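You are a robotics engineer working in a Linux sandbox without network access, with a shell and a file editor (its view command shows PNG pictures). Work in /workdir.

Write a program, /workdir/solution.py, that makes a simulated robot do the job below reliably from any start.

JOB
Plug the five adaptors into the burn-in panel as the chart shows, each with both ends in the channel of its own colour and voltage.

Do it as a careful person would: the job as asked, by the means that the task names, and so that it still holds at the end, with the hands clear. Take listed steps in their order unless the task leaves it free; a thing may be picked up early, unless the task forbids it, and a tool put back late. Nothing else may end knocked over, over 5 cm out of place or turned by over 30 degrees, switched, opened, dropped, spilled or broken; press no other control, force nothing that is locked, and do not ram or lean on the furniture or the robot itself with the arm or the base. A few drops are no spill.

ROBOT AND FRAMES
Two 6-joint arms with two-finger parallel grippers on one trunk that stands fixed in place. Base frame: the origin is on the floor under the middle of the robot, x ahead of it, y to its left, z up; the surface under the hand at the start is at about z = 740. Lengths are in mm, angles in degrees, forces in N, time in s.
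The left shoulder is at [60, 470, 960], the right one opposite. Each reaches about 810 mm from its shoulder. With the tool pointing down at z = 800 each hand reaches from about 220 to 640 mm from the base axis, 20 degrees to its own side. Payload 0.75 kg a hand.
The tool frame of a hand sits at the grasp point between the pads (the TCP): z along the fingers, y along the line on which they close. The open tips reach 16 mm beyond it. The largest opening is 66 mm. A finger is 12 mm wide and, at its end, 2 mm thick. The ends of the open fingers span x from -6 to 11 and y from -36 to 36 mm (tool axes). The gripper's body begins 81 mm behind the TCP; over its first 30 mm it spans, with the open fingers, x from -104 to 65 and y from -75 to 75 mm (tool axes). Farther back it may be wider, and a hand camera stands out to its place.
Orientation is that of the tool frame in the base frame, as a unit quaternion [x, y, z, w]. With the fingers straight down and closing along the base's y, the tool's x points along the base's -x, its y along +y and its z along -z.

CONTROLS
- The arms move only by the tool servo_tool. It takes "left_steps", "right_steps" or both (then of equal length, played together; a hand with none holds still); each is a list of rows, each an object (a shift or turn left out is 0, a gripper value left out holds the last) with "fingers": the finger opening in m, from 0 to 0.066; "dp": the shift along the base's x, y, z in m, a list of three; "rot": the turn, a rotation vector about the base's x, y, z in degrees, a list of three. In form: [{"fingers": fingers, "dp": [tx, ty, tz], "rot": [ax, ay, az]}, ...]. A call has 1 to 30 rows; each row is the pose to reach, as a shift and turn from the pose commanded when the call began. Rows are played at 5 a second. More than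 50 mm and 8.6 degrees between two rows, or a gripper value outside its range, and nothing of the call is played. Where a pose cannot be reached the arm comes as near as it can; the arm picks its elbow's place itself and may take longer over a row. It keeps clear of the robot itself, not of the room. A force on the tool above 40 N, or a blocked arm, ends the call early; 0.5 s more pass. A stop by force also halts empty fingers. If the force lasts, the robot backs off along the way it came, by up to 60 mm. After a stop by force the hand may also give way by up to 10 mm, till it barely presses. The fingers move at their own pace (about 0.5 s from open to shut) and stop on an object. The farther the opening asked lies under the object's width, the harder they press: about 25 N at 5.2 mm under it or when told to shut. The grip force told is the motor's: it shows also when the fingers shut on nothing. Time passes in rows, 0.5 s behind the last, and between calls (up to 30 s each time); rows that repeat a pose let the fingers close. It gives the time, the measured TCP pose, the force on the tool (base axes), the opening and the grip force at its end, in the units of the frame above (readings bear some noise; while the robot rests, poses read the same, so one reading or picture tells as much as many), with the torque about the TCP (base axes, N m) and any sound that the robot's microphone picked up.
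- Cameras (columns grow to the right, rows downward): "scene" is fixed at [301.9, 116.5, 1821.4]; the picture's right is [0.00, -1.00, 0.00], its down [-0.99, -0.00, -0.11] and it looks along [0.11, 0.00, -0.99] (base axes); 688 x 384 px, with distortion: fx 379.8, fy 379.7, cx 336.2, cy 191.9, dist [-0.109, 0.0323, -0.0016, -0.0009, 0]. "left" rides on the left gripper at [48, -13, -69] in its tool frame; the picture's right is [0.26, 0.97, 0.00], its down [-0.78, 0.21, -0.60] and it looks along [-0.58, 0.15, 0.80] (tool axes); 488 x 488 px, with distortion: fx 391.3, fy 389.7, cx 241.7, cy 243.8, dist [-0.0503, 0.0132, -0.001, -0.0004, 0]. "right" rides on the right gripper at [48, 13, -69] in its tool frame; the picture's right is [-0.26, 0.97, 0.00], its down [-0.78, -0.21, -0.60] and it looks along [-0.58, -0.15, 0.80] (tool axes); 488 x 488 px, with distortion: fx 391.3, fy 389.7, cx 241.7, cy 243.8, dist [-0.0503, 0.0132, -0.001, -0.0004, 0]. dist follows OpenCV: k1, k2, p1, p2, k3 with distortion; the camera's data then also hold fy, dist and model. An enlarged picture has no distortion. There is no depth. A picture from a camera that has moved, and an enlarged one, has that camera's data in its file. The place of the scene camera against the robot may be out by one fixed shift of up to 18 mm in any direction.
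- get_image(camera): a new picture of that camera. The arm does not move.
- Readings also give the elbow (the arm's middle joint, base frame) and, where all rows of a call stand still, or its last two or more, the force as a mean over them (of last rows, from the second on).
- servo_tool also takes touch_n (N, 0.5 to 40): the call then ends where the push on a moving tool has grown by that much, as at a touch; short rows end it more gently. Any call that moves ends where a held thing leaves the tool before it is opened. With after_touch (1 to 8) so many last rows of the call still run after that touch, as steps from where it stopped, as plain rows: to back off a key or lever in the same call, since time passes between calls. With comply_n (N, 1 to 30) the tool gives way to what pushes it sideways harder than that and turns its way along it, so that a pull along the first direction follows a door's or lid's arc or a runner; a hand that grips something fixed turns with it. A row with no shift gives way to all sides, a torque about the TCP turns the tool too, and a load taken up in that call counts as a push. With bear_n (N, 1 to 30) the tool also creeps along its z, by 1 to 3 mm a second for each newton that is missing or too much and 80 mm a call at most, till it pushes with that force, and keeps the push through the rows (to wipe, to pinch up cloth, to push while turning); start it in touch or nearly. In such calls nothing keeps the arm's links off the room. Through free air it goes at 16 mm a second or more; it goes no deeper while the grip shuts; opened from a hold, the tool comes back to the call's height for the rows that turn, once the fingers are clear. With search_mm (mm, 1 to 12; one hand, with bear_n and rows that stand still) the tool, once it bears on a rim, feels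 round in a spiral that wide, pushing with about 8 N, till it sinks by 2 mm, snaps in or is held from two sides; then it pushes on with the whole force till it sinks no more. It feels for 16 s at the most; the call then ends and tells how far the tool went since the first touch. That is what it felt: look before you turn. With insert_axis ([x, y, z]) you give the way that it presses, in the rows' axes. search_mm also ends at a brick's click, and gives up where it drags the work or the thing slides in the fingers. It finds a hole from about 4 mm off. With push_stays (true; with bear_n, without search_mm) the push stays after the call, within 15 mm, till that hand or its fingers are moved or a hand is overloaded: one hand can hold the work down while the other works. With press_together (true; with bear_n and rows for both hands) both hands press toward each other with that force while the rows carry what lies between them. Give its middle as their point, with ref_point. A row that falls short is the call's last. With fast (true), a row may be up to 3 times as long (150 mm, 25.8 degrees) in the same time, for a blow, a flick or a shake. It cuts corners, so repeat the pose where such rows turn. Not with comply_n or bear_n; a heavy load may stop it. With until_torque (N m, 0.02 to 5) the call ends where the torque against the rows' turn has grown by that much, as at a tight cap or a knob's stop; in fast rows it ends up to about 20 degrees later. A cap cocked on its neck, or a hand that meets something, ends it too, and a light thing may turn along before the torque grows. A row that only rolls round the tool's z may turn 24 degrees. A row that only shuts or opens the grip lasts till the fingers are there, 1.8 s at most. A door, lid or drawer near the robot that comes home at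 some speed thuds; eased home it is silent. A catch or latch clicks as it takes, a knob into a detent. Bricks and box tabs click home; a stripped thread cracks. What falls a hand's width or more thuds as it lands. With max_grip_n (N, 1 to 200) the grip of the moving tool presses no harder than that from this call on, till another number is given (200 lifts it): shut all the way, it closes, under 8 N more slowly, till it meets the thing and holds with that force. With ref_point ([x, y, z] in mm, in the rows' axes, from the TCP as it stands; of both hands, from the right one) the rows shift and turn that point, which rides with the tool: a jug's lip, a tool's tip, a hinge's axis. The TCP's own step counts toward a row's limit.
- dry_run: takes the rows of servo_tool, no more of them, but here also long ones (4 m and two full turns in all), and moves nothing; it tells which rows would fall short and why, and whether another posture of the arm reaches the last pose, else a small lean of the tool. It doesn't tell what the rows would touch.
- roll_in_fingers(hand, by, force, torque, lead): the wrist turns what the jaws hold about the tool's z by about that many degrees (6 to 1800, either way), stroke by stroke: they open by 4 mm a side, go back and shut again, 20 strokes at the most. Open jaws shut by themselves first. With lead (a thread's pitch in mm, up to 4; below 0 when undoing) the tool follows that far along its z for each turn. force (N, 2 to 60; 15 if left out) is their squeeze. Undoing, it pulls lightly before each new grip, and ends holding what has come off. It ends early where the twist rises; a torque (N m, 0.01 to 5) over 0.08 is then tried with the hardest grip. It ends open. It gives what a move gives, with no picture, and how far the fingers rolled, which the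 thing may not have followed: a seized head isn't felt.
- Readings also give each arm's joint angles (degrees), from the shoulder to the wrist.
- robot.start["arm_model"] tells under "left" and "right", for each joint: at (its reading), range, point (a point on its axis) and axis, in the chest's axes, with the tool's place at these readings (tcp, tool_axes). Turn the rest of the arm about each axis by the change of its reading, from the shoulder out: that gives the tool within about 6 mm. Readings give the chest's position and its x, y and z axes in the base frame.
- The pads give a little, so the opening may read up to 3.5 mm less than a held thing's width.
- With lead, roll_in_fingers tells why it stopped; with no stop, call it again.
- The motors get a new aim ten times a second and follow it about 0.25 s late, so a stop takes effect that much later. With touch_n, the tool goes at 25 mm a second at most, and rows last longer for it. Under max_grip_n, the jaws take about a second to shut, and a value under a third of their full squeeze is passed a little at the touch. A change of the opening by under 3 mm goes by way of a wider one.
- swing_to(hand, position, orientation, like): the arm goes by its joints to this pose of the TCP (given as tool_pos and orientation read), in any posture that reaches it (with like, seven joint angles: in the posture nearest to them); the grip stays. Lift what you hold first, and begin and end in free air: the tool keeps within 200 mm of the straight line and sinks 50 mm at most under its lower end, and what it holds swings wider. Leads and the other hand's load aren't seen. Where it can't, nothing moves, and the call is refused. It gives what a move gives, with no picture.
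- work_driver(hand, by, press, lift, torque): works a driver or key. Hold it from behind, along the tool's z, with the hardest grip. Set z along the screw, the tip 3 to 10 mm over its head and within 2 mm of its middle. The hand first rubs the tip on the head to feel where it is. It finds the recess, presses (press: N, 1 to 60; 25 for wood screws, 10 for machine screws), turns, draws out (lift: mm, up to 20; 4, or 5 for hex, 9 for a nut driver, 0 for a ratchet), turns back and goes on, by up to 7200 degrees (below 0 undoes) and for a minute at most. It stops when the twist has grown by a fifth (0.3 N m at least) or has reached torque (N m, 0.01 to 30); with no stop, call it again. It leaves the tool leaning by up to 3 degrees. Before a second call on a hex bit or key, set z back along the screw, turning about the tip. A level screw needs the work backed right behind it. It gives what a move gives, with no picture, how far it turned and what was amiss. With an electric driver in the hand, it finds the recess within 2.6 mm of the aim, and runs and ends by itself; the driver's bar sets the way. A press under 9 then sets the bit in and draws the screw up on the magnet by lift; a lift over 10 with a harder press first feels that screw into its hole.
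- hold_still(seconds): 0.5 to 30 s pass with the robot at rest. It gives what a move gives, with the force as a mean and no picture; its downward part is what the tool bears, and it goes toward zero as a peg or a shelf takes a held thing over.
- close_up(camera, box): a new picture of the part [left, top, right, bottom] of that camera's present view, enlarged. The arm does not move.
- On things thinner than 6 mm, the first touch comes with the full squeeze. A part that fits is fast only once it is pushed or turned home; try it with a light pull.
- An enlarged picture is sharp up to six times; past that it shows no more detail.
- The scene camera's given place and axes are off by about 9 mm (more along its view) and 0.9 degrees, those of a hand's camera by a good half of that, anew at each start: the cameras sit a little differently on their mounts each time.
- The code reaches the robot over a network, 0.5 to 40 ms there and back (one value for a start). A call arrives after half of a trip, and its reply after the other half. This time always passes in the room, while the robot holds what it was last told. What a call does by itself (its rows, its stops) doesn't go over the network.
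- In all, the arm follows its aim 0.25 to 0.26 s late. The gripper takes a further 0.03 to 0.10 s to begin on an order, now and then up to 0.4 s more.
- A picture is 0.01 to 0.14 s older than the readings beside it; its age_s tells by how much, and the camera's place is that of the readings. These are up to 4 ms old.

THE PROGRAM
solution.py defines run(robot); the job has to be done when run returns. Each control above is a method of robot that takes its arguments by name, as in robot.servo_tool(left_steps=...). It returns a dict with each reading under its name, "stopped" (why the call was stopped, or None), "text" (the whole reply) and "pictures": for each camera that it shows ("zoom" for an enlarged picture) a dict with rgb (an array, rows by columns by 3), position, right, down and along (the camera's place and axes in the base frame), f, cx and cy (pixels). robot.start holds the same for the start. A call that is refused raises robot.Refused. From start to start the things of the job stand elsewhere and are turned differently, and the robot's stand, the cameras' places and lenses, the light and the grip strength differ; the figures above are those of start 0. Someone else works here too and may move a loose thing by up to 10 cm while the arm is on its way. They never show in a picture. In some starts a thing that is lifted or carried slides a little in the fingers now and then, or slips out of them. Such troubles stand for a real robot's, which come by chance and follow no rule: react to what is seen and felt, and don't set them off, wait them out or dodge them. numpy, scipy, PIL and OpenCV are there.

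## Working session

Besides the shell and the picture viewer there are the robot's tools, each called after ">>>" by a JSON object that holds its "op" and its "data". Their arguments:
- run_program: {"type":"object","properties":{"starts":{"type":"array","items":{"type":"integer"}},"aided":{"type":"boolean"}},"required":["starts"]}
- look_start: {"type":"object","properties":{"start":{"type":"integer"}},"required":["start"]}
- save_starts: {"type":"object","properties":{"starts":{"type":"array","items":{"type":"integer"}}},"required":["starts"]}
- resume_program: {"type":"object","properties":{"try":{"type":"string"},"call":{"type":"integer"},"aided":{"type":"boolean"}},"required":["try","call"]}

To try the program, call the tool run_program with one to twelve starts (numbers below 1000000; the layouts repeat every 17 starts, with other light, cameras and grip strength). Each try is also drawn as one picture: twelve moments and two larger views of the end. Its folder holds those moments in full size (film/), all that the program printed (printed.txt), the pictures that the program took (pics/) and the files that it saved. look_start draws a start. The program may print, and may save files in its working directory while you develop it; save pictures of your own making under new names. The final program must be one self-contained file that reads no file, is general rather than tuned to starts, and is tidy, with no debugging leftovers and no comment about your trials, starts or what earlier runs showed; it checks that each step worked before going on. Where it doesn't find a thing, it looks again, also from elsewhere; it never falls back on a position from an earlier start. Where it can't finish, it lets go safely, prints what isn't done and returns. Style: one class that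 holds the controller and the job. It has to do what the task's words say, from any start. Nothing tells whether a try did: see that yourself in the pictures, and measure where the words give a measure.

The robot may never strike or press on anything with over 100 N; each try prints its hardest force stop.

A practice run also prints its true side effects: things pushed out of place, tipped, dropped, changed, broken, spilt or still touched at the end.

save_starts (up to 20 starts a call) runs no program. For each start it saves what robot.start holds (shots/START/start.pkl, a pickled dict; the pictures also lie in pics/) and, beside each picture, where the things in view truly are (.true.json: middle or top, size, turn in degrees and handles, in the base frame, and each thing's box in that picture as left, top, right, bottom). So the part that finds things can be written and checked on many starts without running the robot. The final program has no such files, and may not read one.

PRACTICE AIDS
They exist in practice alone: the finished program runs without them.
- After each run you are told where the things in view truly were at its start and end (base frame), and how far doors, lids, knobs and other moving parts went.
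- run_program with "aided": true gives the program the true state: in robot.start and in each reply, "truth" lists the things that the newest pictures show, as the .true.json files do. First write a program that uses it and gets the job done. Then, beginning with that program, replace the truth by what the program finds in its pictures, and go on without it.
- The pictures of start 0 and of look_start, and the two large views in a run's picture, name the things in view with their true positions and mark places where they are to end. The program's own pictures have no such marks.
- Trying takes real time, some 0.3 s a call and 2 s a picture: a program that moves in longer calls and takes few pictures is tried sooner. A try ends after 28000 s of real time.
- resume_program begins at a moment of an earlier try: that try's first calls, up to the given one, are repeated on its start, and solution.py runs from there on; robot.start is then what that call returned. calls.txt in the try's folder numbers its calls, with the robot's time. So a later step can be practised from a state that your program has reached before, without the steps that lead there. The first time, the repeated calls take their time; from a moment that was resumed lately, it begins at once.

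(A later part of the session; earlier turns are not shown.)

```bash
cd /workdir/dev; wc -l core.py job.py debug.py; cat core.py
```

```text
  526 core.py
  581 job.py
   57 debug.py
 1164 total
"""Plugs the five adaptors into the burn-in panel, each with both ends in its own channel.

All places are in the panel's frame (mm): the origin lies on the table under the middle of its
face, x points into it, y to the left, z up.  The hand cameras measure where they are from the
print on that face, and where the fingers and plugs are from their outlines.
"""
from collections import namedtuple
from types import SimpleNamespace

import cv2
import numpy as np
from numpy.linalg import inv, norm
from scipy.ndimage import gaussian_filter1d
from scipy.spatial.transform import Rotation

HANDS = ("left", "right")
COLOURS = ("white", "blue", "black", "yellow", "red")      # 5, 9, 12, 15 and 24 V, from the left
CHANNEL_PITCH, SOCKET_HEIGHT, PANEL_HEIGHT, PANEL_HALF_WIDTH = 124.0, 54.6, 133.0, 312.0

# A plug's frame lies in the middle of its body's front face, with x along the pins.
Shape = namedtuple("Shape", "length half_width half_height chamfer pins socket grip_back grip_down")
SHAPES = {"mains": Shape(42.0, 16.0, 12.0, 1.5, 16.0, 30.0, 22.0, 4.0),
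          "load": Shape(28.0, 6.4, 6.4, 1.0, 10.0, -30.0, 14.0, 2.5)}

# A hand's frame has the tool's axes and lies between the finger tips.
TIPS = np.array([2.3, 0.0, 17.5])
JOINTS = [0, 1, 3, 4, 5, 6]
STICK_BAND = np.radians([0.33, 0.0, 0.2, 0.1, 0.08, 0.08])         # how far a sliding joint trails its aim,
LOAD_BAND = np.radians([0.0, 0.15, 0.11, 0.1, 0.1, 0.0]) / 100     # and farther for each mm of gravity's lever
STIFFNESS = np.array([172e3, 172e3, 166e3, 57e3, 57e3, 57e3])      # N mm per radian
OPEN, FINGER_PLAY = 66.0, 8.0
CRUISE = 92.0                                                      # finger tips above all plugs and leads
SURVEY = (230, 80, -70, -180, -310)                                # the y of views that show the whole bench
MAP_X, MAP_Y = np.arange(-340, 0, 2.0), np.arange(-480, 480, 2.0)


# ---------------------------------------------------------------- geometry

def frame(position=(0, 0, 0), rotation=np.eye(3)):
    pose = np.eye(4)
    pose[:3, :3], pose[:3, 3] = rotation, position
    return pose


def turn(degrees):
    return cv2.Rodrigues(np.radians(np.array(degrees, float)))[0]


def turn_of(rotation):
    return Rotation.from_matrix(rotation[:3, :3]).as_rotvec(degrees=True)


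def twist(x):
    return frame(x[:3], turn(x[3:6]))


def carry(pose, points):
    return np.asarray(points, float) @ pose[:3, :3].T + pose[:3, 3]


def ramp(x, zero, one):
    return np.clip((x - zero) / (one - zero), 0, 1)


def attitude(yaw, tilt):
    """The tool pointing down, leant by tilt so that the fingers point ahead, and turned by yaw."""
    return turn((0, 0, yaw)) @ turn((0, -tilt, 0)) @ np.diag([-1.0, 1.0, -1.0])


def socket_pose(colour, kind):
    return frame((0, lane(colour) + SHAPES[kind].socket, SOCKET_HEIGHT))


def lying(kind, x, y, yaw):
    """The frame of a plug that lies on the table with the middle of its body at x, y."""
    shape = SHAPES[kind]
    return frame((x, y, shape.half_height), turn((0, 0, yaw))) @ frame((shape.length / 2, 0, 0))


def hold_on(kind, tilt):
    """The hand's frame in the frame of a plug that it holds."""
    return frame((-SHAPES[kind].grip_back, 0, -SHAPES[kind].grip_down), attitude(0, tilt))


def lane(colour):
    """The y of the middle of a channel, along which its lead hangs once it is plugged in."""
    return (2 - COLOURS.index(colour)) * CHANNEL_PITCH


def box(xs, ys, zs):
    return np.array([[x, y, z] for x in xs for y in ys for z in zs], float)


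def plug_solid(shape, radius=4.0):
    arc = np.radians(np.arange(0, 91, 18))
    rings = ((0, shape.chamfer), (-shape.chamfer, 0), (shape.chamfer - shape.length, 0), (-shape.length, shape.chamfer))
    return np.vstack([np.c_[0 * arc + x, sy * (shape.half_width - radius + (radius - inset) * np.cos(arc)),
                            sz * (shape.half_height - radius + (radius - inset) * np.sin(arc))]
                      for x, inset in rings for sy in (-1, 1) for sz in (-1, 1)])


def sleeve_solid(shape):
    """The black cone from which the lead comes, its wide end first."""
    arc = np.arange(16) * np.pi / 8
    return np.vstack([np.c_[0 * arc - shape.length - back, radius * np.cos(arc), radius * np.sin(arc) - 0.35]
                      for back, radius in ((0, 3.85), (10, 2.6))])


def finger_solids(opening, length=35.0):
    return [np.array([[x, side * (opening / 2 + y), -d] for d in (0, length)
                      for y, flare in ((0.29 + 0.076 * d, 0.31), (2.07 + 0.38 * d, 0.22))
                      for x in (-5.05 - 0.31 * d, 5.05 + flare * d)]) for side in (-1, 1)]


def panel_print():
    """Points on the edges of the print: place, direction (the dark side to its left), is a thin line."""
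    rows = []

    def line(start, end, count, thin=False):
        start, way = np.array(start, float), np.subtract(end, start)
        rows.extend([*(start + way * (i + 0.5) / count), *(way / norm(way)), thin] for i in range(count))

    def rectangle(y0, y1, z0, z1, corner, across, upright, thin):
        line((y0 + corner, z0), (y1 - corner, z0), across, thin)
        line((y1, z0 + corner), (y1, z1 - corner), upright, thin)
        line((y1 - corner, z1), (y0 + corner, z1), across, thin)
        line((y0, z1 - corner), (y0, z0 + corner), upright, thin)

    for colour in COLOURS:
        _, y, z = socket_pose(colour, "mains")[:3, 3]
        rectangle(y - 19.15, y + 18.85, z - 16.9, z + 17.1, 3, 8, 8, True)
        rectangle(y - 5.0, y + 25.1, z + 34.1, z + 53.3, 1.5, 6, 4, colour == "white")
        for slot in (y - 6.35, y + 6.35):
            rectangle(slot - 1.6, slot + 1.6, z - 4, z + 4, 0.8, 1, 3, False)
        _, y, z = socket_pose(colour, "load")[:3, 3]
        rows.extend([y + 8.9 * np.cos(a), z + 0.3 + 8.9 * np.sin(a), -np.sin(a), np.cos(a), False]
                    for a in np.arange(20) * np.pi / 10)
    line((-308, SOCKET_HEIGHT + 61.3), (308, SOCKET_HEIGHT + 61.3), 80)
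    line((308, SOCKET_HEIGHT - 52.5), (-308, SOCKET_HEIGHT - 52.5), 60)
    rows = np.array(rows, float)
    return np.c_[0 * rows[:, 0], rows[:, :2]], np.c_[0 * rows[:, 0], rows[:, 2:4]], rows[:, 4] > 0


SOLIDS = {kind: plug_solid(shape) for kind, shape in SHAPES.items()}
SLEEVES = {kind: sleeve_solid(shape) for kind, shape in SHAPES.items()}
PRINT_POINTS, PRINT_WAYS, PRINT_THIN = panel_print()
GRIPPER_BODY = np.vstack([box(np.linspace(-102, -40, 8), (-22, 22), [-98]), box([-20], (-75, 75), [-80])])
PANEL_SOLID = box((0, 120), np.linspace(-1, 1, 65) * (PANEL_HALF_WIDTH + 4), (0, PANEL_HEIGHT))


def rows_along(path, pace):
    """Rows for servo_tool that go straight from pose to pose of the path, at about pace mm a row."""
    legs = [(start, end[:3, 3] - start[:3, 3], turn_of(end @ inv(start))) for start, end in zip(path, path[1:])]
    counts = np.array([max(norm(shift) / pace, norm(rotation) / 6, 0.1) for _, shift, rotation in legs])
    counts = np.ceil(counts * min(1, (30 - len(legs)) / counts.sum())).astype(int)
    return [{"dp": ((start[:3, 3] + shift * i / count - path[0][:3, 3]) / 1000).tolist(),
             "rot": turn_of(turn(rotation * i / count) @ start[:3, :3] @ path[0][:3, :3].T).tolist()}
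            for (start, shift, rotation), count in zip(legs, counts) for i in range(1, count + 1)]


def joint_step(jacobian, start, end):
    """The small turn of the joints that takes the tool from one pose to another, and how far that is."""
    weight = np.array([1, 1, 1, 200, 200, 200.0])
    way, jacobian = weight * np.r_[(end - start)[:3, 3], np.radians(turn_of(end @ inv(start)))], jacobian * weight[:, None]
    return np.linalg.solve(jacobian.T @ jacobian + 10 * np.eye(6), jacobian.T @ way), norm(way)


def adjust(residuals, x, sigma, scale, rounds=4):
    """Robust least squares, with a prior of spread sigma round zero; gives x, residuals, covariance."""
    x, sigma = np.array(x, float), np.array(sigma, float)
    for _ in range(rounds):
        r = residuals(x)
        jacobian = np.array([(residuals(x + 0.01 * e) - r) * 100 for e in np.eye(len(x))]).T
        weight = 1 / (1 + (r / scale) ** 2) ** 2 / scale ** 2
        hessian = jacobian.T @ (jacobian * weight[:, None]) + np.diag(sigma ** -2.0)
        x = x - np.linalg.solve(hessian, jacobian.T @ (weight * r) + x / sigma ** 2)
    return x, residuals(x), inv(hessian)


# ---------------------------------------------------------------- pictures

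def make_view(picture):
    """A picture without distortion, with its lens and the camera's pose as the arm reads it."""
    lens = np.array([[picture["f"], 0, picture["cx"]], [0, picture.get("fy", picture["f"]), picture["cy"]], [0, 0, 1.0]])
    rgb = np.asarray(picture["rgb"])
    if picture.get("dist") is not None:
        maps = cv2.initUndistortRectifyMap(lens, np.array(picture["dist"], float), None, lens, rgb.shape[1::-1], cv2.CV_32FC1)
        rgb = cv2.remap(rgb, *maps, cv2.INTER_CUBIC, borderMode=cv2.BORDER_REPLICATE)
    axes = Rotation.from_matrix(np.array([picture["right"], picture["down"], picture["along"]]).T).as_matrix()
    return SimpleNamespace(rgb=rgb.astype(np.float32), dim=rgb.min(2).astype(np.float32), lens=lens,
                           read=frame(picture["position"], axes), hidden=np.zeros(rgb.shape[:2], np.uint8))


def pixels(view, to_camera, points):
    seen = carry(to_camera, points)
    return seen[..., :2] / np.maximum(seen[..., 2:], 5.0) * np.diag(view.lens)[:2] + view.lens[:2, 2]


def sample(image, uv):
    uv = uv.astype(np.float32)
    if uv.ndim == 2:
        return sample(image, uv[None])[0] if len(uv) else image[0, :0]
    return cv2.remap(image, uv[..., 0], uv[..., 1], cv2.INTER_LINEAR, borderMode=cv2.BORDER_REPLICATE)


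def within(view, uv, margin=3):
    return ((uv > margin) & (uv < np.array(view.dim.shape[::-1]) - 1 - margin)).all(-1)


def cover(view, solids, grow):
    """The mask of what convex solids, each given with its pose in the camera, hide."""
    mask = np.zeros(view.dim.shape, np.uint8)
    for to_camera, corners in solids:
        corners = corners[carry(to_camera, corners)[:, 2] > 5]
        if len(corners):
            cv2.fillConvexPoly(mask, cv2.convexHull(np.clip(pixels(view, to_camera, corners), -9999, 9999).astype(np.int32)), 1)
    return cv2.dilate(mask, np.ones((2 * grow + 1,) * 2, np.uint8))


def profiles(image, uv, normals, reach):
    steps = np.arange(-reach, reach + 0.1, 0.5)
    rays = uv[:, None] + steps[None, :, None] * normals[:, None]
    return steps, sum(sample(image, rays + k * (normals[:, ::-1] * [1, -1])[:, None]) for k in (-1, 0, 1)) / 3


def peaks(steps, score):
    at, rows = np.clip(score.argmax(1), 1, len(steps) - 2), np.arange(len(score))
    before, top, after = score[rows, at - 1], score[rows, at], score[rows, at + 1]
    shift = 0.25 * np.clip((before - after) / np.minimum(before - 2 * top + after, -1e-9), -1, 1)
    return steps[at] + shift, np.where((top >= before) & (top >= after), top, 0)


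def panel_grey(view, camera):
    """The colour of the bare face of the panel in this picture, or None where too little shows."""
    points = np.vstack([carry(socket_pose(colour, "mains"), box([0], (-25, -30, -35, -40, -75, -80, -85), (-38, -10, 0, 16, 22)))
                        for colour in COLOURS])
    uv = pixels(view, inv(camera), points)
    colours = sample(view.rgb, uv)[within(view, uv) & (sample(view.hidden, uv) == 0)]
    if len(colours) < 6:
        return None
    return np.median(colours[colours.sum(1) > 0.7 * np.percentile(colours.sum(1), 80)], 0)


def balance(view, grey):
    view.colour = (cv2.GaussianBlur(view.rgb, (0, 0), 0.7) / grey).astype(np.float32)
    total = view.colour.sum(2) + 0.03
    view.redness = (view.colour[..., 0] - view.colour[..., 1]) / total
    view.blueness = (view.colour[..., 2] - view.colour[..., 1]) / total
    view.light = total / 3


def likeness(view, colour):
    """How far each pixel has this colour, from 0 to 1."""
    a, b, light = view.redness, view.blueness, view.light
    if colour == "blue":
        return ramp(b, 0.04, 0.15) * ramp(a, 0.05, 0)
    if colour == "yellow":
        return ramp(b, -0.1, -0.2) * ramp(a, -0.06, 0.03)
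    if colour == "red":
        return ramp(a, 0.1, 0.25) * ramp(b, -0.2, -0.13)
    if colour == "table":
        return ramp(a, -0.05, -0.1) * ramp(b, 0.06, 0.01) * ramp(b, -0.2, -0.14)
    grey = ramp(a, -0.11, -0.04) * ramp(a, 0.12, 0.07) * ramp(b, -0.12, -0.07) * ramp(b, 0.13, 0.08)
    return grey * (ramp(light, 0.5, 0.7) if colour == "white" else ramp(light, 0.6, 0.42))


# ---------------------------------------------------------------- the panel in a picture

def print_edges(view, to_camera):
    """Which points of the print show, where, and the way from their dark to their light side."""
    uv = pixels(view, to_camera, PRINT_POINTS)
    shown = np.flatnonzero(within(view, uv) & (carry(to_camera, PRINT_POINTS)[:, 2] > 20) & (sample(view.hidden, uv) == 0))
    points, ways, uv = PRINT_POINTS[shown], PRINT_WAYS[shown], uv[shown]
    along = pixels(view, to_camera, points + 0.1 * ways) - uv
    normals = along[:, ::-1] * [1, -1] / (norm(along, axis=1)[:, None] + 1e-9)
    outward = pixels(view, to_camera, points + 0.1 * np.cross(ways, [1, 0, 0])) - uv
    return shown, uv, normals * np.sign((outward * normals).sum(1))[:, None]


def print_marks(view, to_camera, reach):
    shown, uv, normals = print_edges(view, to_camera)
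    if not len(shown):
        return PRINT_POINTS[:0], normals, uv, 0
    steps, light = profiles(view.dim, uv, normals, reach + 3)
    thin = PRINT_THIN[shown]
    score = np.where(thin[:, None], 40 * gaussian_filter1d(light, 2, order=2), 8 * gaussian_filter1d(light, 2, order=1))
    score *= np.exp(-0.3 * (steps / reach) ** 2) / (light.max(1, keepdims=True) + 10)
    offset, strength = peaks(steps[5:-5], score[:, 5:-5])
    found = strength > np.where(thin, 0.05, 0.12)
    return PRINT_POINTS[shown][found], normals[found], (uv + normals * offset[:, None])[found], len(shown)


def track_panel(view, camera, sigma, reaches, start=np.zeros(6), pivot=(0, 0, 100)):
    """Fits the camera's pose to the print.  Gives the pose, how many points agree, and their share."""
    def moved(x):
        return camera @ frame(pivot) @ twist(x) @ frame(np.negative(pivot))

    x = start
    for reach in reaches:
        points, normals, marks, shown = print_marks(view, inv(moved(x)), reach)
        if len(points) < 10:
            return SimpleNamespace(camera=camera, count=0, share=0.0)
        x, r, spread = adjust(lambda x: ((pixels(view, inv(moved(x)), points) - marks) * normals).sum(1),
                              x, sigma, max(0.6, reach / 4))
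    count = int((abs(r) < 1).sum())
    return SimpleNamespace(camera=moved(x), count=count, share=count / shown, spread=spread)


def match_panel(view, camera, shift, angle):
    """Like track_panel, for a pose that may be out by some shift (mm) and angle (degrees)."""
    sigma = [shift] * 3 + [angle] * 3
    best = track_panel(view, camera, sigma, (8, 6, 4, 3, 2))
    if best.share > 0.96:
        return best
    smooth = np.log(cv2.GaussianBlur(view.dim, (0, 0), 2.5) + 20)
    slope = np.dstack([cv2.Sobel(smooth, -1, 1, 0), cv2.Sobel(smooth, -1, 0, 1)]) * (view.hidden == 0)[..., None]
    span = min(60, 12 + 3 * shift + 8 * angle)
    shifts = box(*[np.arange(-span, span + 1, 2.5)] * 2, [0])[:, :2]
    for roll in (0, -1.2 * angle, 1.2 * angle):
        shown, uv, normals = print_edges(view, inv(camera @ twist([0, 0, 0, 0, 0, roll])))
        uv, normals = uv[~PRINT_THIN[shown]], normals[~PRINT_THIN[shown]]
        if len(uv) < 8:
            continue
        depth = np.median(carry(inv(camera), PRINT_POINTS[shown])[:, 2])
        score = np.clip((sample(slope, uv + shifts[:, None]) * normals).sum(2), -0.6, 0.6).sum(1)
        start = np.r_[-shifts[score.argmax()] * depth / view.lens[0, 0], 0, 0, 0, roll]
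        for reaches in ((8, 6, 4, 3, 2), (16, 12, 9, 6, 4, 3, 2)):
            fit = track_panel(view, camera, sigma, reaches, start)
            best = fit if fit.count > best.count else best
        if best.share > 0.96:
            break
    return best


def channel_template(step):
    y, z = np.meshgrid(np.arange(32, -86, -step), np.arange(74, -32, -step))
    shade = np.full(y.shape, 0.8, np.float32)
    shade[(abs(y) < 19) & (abs(z) < 17)] = 0.9
    shade[(abs(abs(y) - 6.35) < 1.6) & (abs(z) < 4)] = 0.1
    shade[(abs(y + 46) < 26) & (abs(z - 45) < 10)] = 0.6
    shade[(np.hypot(y + 60, z) < 8.9) | ((abs(y - 10) < 15) & (abs(z - 43.7) < 9.6)) | (z > 61.3)] = 0.2
    corners = np.array([[0, y[i, j], z[i, j]] for i, j in ((0, 0), (0, -1), (-1, -1), (-1, 0))])
    return cv2.GaussianBlur(shade, (0, 0), 1), corners


def swatches_agree(view, camera):
    """Whether the channels in view have the colours that the chart gives them."""
    grey = panel_grey(view, camera)
    if grey is None:
        return False
    balance(view, grey)
    verdicts = []
    for colour in COLOURS:
        uv = pixels(view, inv(camera) @ socket_pose(colour, "mains"), box([0], (0, 10, 20), (39, 44, 49)))
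        if within(view, uv).all() and not sample(view.hidden, uv).any():
            verdicts.append(np.median(sample(likeness(view, colour), uv)) > 0.5)
    return bool(verdicts) and all(verdicts)


def find_panel(view, step=1.5):
    """Finds the panel, upright somewhere ahead of the robot, with no earlier pose to go by."""
    template, corners = channel_template(step)
    rows, columns = template.shape
    y, z = np.meshgrid(np.arange(560, -560, -step), np.arange(140, -140, -step))
    matches = []
    for distance in range(470, 650, 25):
        for roll in (-4, 0, 4):
            plane = carry(frame((distance, 100, 805), turn((roll, 0, 0))), np.dstack([0 * y, y, z]))
            uv = pixels(view, inv(view.read), plane)
            score = cv2.matchTemplate(cv2.GaussianBlur(sample(view.dim, uv), (0, 0), 1), template, cv2.TM_CCOEFF_NORMED)
            whole = cv2.erode(within(view, uv, 0).astype(np.uint8), np.ones(template.shape), anchor=(0, 0))
            score *= whole[:score.shape[0], :score.shape[1]]
            i, j = np.unravel_index(score.argmax(), score.shape)
            matches.append((score[i, j], plane[i, j], uv[[i, i, i + rows - 1, i + rows - 1], [j, j + columns - 1, j + columns - 1, j]]))
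    best = None
    for _, place, uv in sorted(matches, key=lambda match: -match[0])[:3]:
        for colour in COLOURS:
            points = carry(socket_pose(colour, "mains"), corners)
            camera, middle = frame(points[0] - place) @ view.read, frame(points.mean(0))
            x, _, _ = adjust(lambda x: (pixels(view, inv(camera) @ middle @ twist(x) @ inv(middle), points) - uv).ravel(),
                             np.zeros(6), [30, 30, 30, 4, 4, 4], 4)
            fit = track_panel(view, middle @ inv(twist(x)) @ inv(middle) @ camera, [20, 20, 20, 4, 4, 4],
                              (8, 8, 6, 5, 4, 3, 2), pivot=(0, 0, 250))
            if fit.count > (best.count if best else 80) and swatches_agree(view, fit.camera):
                best = fit
    return best


# ---------------------------------------------------------------- solids in a picture

def outline(view, to_camera, corners, gap=5.0):
    """Points on a convex solid's outline, their outward normals, and the corners they lie between."""
    uv = pixels(view, to_camera, corners)
    first = cv2.convexHull(uv.astype(np.float32), returnPoints=False).ravel()
    second = np.roll(first, -1)
    sides = uv[second] - uv[first]
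    lengths = norm(sides, axis=1) + 1e-9
    normals = sides[:, ::-1] * [1, -1] / lengths[:, None]
    normals *= np.sign((normals * (uv[first] - uv[first].mean(0))).sum(1))[:, None]
    ends = np.r_[0, np.cumsum(lengths)]
    places = np.arange(gap / 2, min(ends[-1], 5000), gap)
    side = np.searchsorted(ends, places) - 1
    first, second, part = first[side], second[side], (places - ends[side]) / lengths[side]
    depth = np.maximum(carry(to_camera, corners)[:, 2], 5)
    part = (part * depth[first] / (part * depth[first] + (1 - part) * depth[second]))[:, None]
    return corners[first] * (1 - part) + corners[second] * part, normals[side], np.minimum(first, second)


def outline_marks(view, uv, normals, like, reach):
    """Where, along each normal, the solid's colour ends; and whether it does."""
    steps, share = profiles(like, uv, normals, reach + 4)
    slope = norm(gaussian_filter1d(profiles(view.colour, uv, normals, reach + 4)[1], 1.5, axis=1, order=1), axis=2)
    drop = np.clip(share[:, :-10] - share[:, 10:], 0, 1)
    score = np.sqrt(slope[:, 5:-5] / (slope.max(1, keepdims=True) + 1e-6) * drop) * (drop > 0.3)
    offset, strength = peaks(steps[5:-5], score * np.exp(-0.25 * (steps[5:-5] / reach) ** 2))
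    return uv + normals * offset[:, None], strength > 0.35


def fit_solids(view, placed, parts, sigma, reaches, hidden=None):
    """Fits the parameters x of placed(x), a pose in the camera, to the outlines of some solids.
    Each part is a solid, the likeness of its colour, and how many of its corners lie on sides that show."""
    x = np.zeros(len(sigma))
    for reach in reaches:
        columns, whole = [], 0
        for solid, like, corners_used in parts:
            points, normals, corner = outline(view, placed(x), solid)
            uv = pixels(view, placed(x), points)
            whole += (corner < corners_used).sum()
            shown = within(view, uv, 5) & (corner < corners_used)
            if hidden is not None:
                shown &= sample(hidden, uv) == 0
            if shown.any():
                columns.append((points[shown], normals[shown], *outline_marks(view, uv[shown], normals[shown], like, reach)))
        if sum(len(column[0]) for column in columns) < 6:
            return SimpleNamespace(x=x, count=0, share=0.0, shown=0.0)
        points, normals, marks, found = map(np.concatenate, zip(*columns))
        points, normals, marks = points[found], normals[found], marks[found]
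        x, r, _ = adjust(lambda x: ((pixels(view, placed(x), points) - marks) * normals).sum(1), x, sigma, max(0.8, reach / 3))
    count = int((abs(r) < 1.3).sum())
    return SimpleNamespace(x=x, count=count, share=count / len(found), shown=len(found) / whole, marks=marks)


def table_pixels(view, xs, ys, z):
    x, y = np.meshgrid(xs, ys, indexing="ij")
    points = np.dstack([x, y, 0 * x + z])
    uv = pixels(view, inv(view.camera), points)
    return uv, within(view, uv, 0) & (carry(inv(view.camera), points)[..., 2] > 20)


def plug_candidates(view, like, kind):
    """Places and turns at which the colour's patch has the plug's outline, best first."""
    shape, eye = SHAPES[kind], view.camera[:3, 3]
    height, free = shape.half_height, 1 - view.off_table.astype(np.float32)
    uv, shown = table_pixels(view, MAP_X, MAP_Y, height)
    patch = sample(like * free, uv) * shown
    blobs = cv2.GaussianBlur(patch, (0, 0), shape.half_width / 3.5) - 0.7 * cv2.GaussianBlur(patch, (0, 0), shape.half_width)
    tops = np.argwhere((blobs == cv2.dilate(blobs, np.ones((int(shape.half_width) | 1,) * 2))) & (blobs > 0.2))
    radius, play = int(0.8 * shape.length + 1.2 * height), 12
    grid = np.arange(-radius - play, radius + play + 1.0)
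    found = []
    for i, j in tops[np.argsort(-blobs[tuple(tops.T)])][:12]:
        middle = np.array([MAP_X[i], MAP_Y[j]])
        uv, shown = table_pixels(view, middle[0] + grid, middle[1] + grid, height)
        local = (sample(like, uv) - 0.5) * sample(free, uv) * shown
        best = (0,)
        for yaw in range(-90, 90, 10):
            corners = carry(lying(kind, *middle, yaw), SOLIDS[kind])
            shadow = (eye + (corners - eye) * (height - eye[2]) / (corners[:, 2:] - eye[2]))[:, :2] - middle + radius
            body = np.zeros((2 * radius + 1,) * 2, np.uint8)
            cv2.fillConvexPoly(body, cv2.convexHull(np.round(shadow[:, ::-1] * 8).astype(np.int32)), 1, shift=3)
            ring = cv2.dilate(body, np.ones((9, 9))) - body
            score = cv2.matchTemplate(local, (body / body.sum() - ring / max(ring.sum(), 1)).astype(np.float32), cv2.TM_CCORR)
            at = np.unravel_index(score.argmax(), score.shape)
            best = max(best, (score[at], *(middle + at - play), yaw))
        if best[0] > 0.5:
            found.append(best)
    return sorted(found, reverse=True)


def fit_plug(view, plug, pose, sigma, reaches, hidden):
    """Fits a plug's pose, shifted and turned about its middle within sigma, to its outline."""
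    colour, kind = plug
    middle = frame((-SHAPES[kind].length / 2, 0, 0))
    to_camera, back = inv(view.camera) @ pose @ middle, inv(middle)
    scale = view.lens[0, 0] / norm(to_camera[:3, 3])
    parts = [(SOLIDS[kind], likeness(view, colour), np.inf)]
    parts += [(SLEEVES[kind], likeness(view, "black"), 16)] if colour != "black" else []
    fit = fit_solids(view, lambda x: to_camera @ twist(x) @ back, parts, sigma, [2 + reach * scale for reach in reaches], hidden)
    fit.pose = pose @ middle @ twist(fit.x) @ back
    return fit


def fit_lying(view, plug, pose):
    return fit_plug(view, plug, pose, [5, 5, 0.3 if view.anchored else 3, 0.1, 0.1, 10], (4, 2, 1, 0), view.off_table)


def lead_cue(view, plug, pose):
    """How much the picture shows of a black sleeve and a lead behind the plug: 0 to 1, or None."""
    colour, kind = plug
    shape, to_camera = SHAPES[kind], inv(view.camera) @ pose
    hidden = view.off_table | cover(view, [(to_camera, SOLIDS[kind])], 1)
    fan = box([-1], np.linspace(-0.45, 0.45, 19), np.linspace(-0.3, 0, 3) * (kind == "mains"))
    shares = []
    for shade, distances, spread in (("black", (3, 5, 7), 0.3), (colour, (20, 24, 28, 32), 1)):
        uv = pixels(view, to_camera, np.array(distances)[:, None, None] * fan * [1, spread, spread] - [shape.length, 0, 0])
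        shown = (within(view, uv) & (sample(hidden, uv) == 0)).mean(1) > 0.7
        shares.extend(sample(likeness(view, shade), uv).max(1)[shown])
    return np.mean(shares) if len(shares) > 1 else None


def find_lying(view, plug, expected=None):
    """The best match for a plug that lies on the table, or None.  Less will do at an expected place."""
    colour, kind = plug
    best = None
    for score, x, y, yaw in plug_candidates(view, likeness(view, colour), kind)[:3]:
        fit = fit_lying(view, plug, lying(kind, x, y, yaw))
        ways = (fit.pose, fit.pose @ frame((-SHAPES[kind].length, 0, 0), turn((0, 0, 180))))
        cues = [0.5 if cue is None else cue for cue in (lead_cue(view, plug, way) for way in ways)]
        way = np.argmax([cue + 0.3 * pose[0, 0] for cue, pose in zip(cues, ways)])
        fit.pose, fit.score = ways[way], score + fit.share * fit.shown + 0.5 * cues[way]
        fit.parts = score, fit.share, fit.shown, cues[way], cues[1 - way]
        if expected is not None and norm((fit.pose - expected)[:2, 3]) < 15:
            fit.score += 0.45
        if fit.score > (best.score if best else 1.76):
            best = fit
    return best
```

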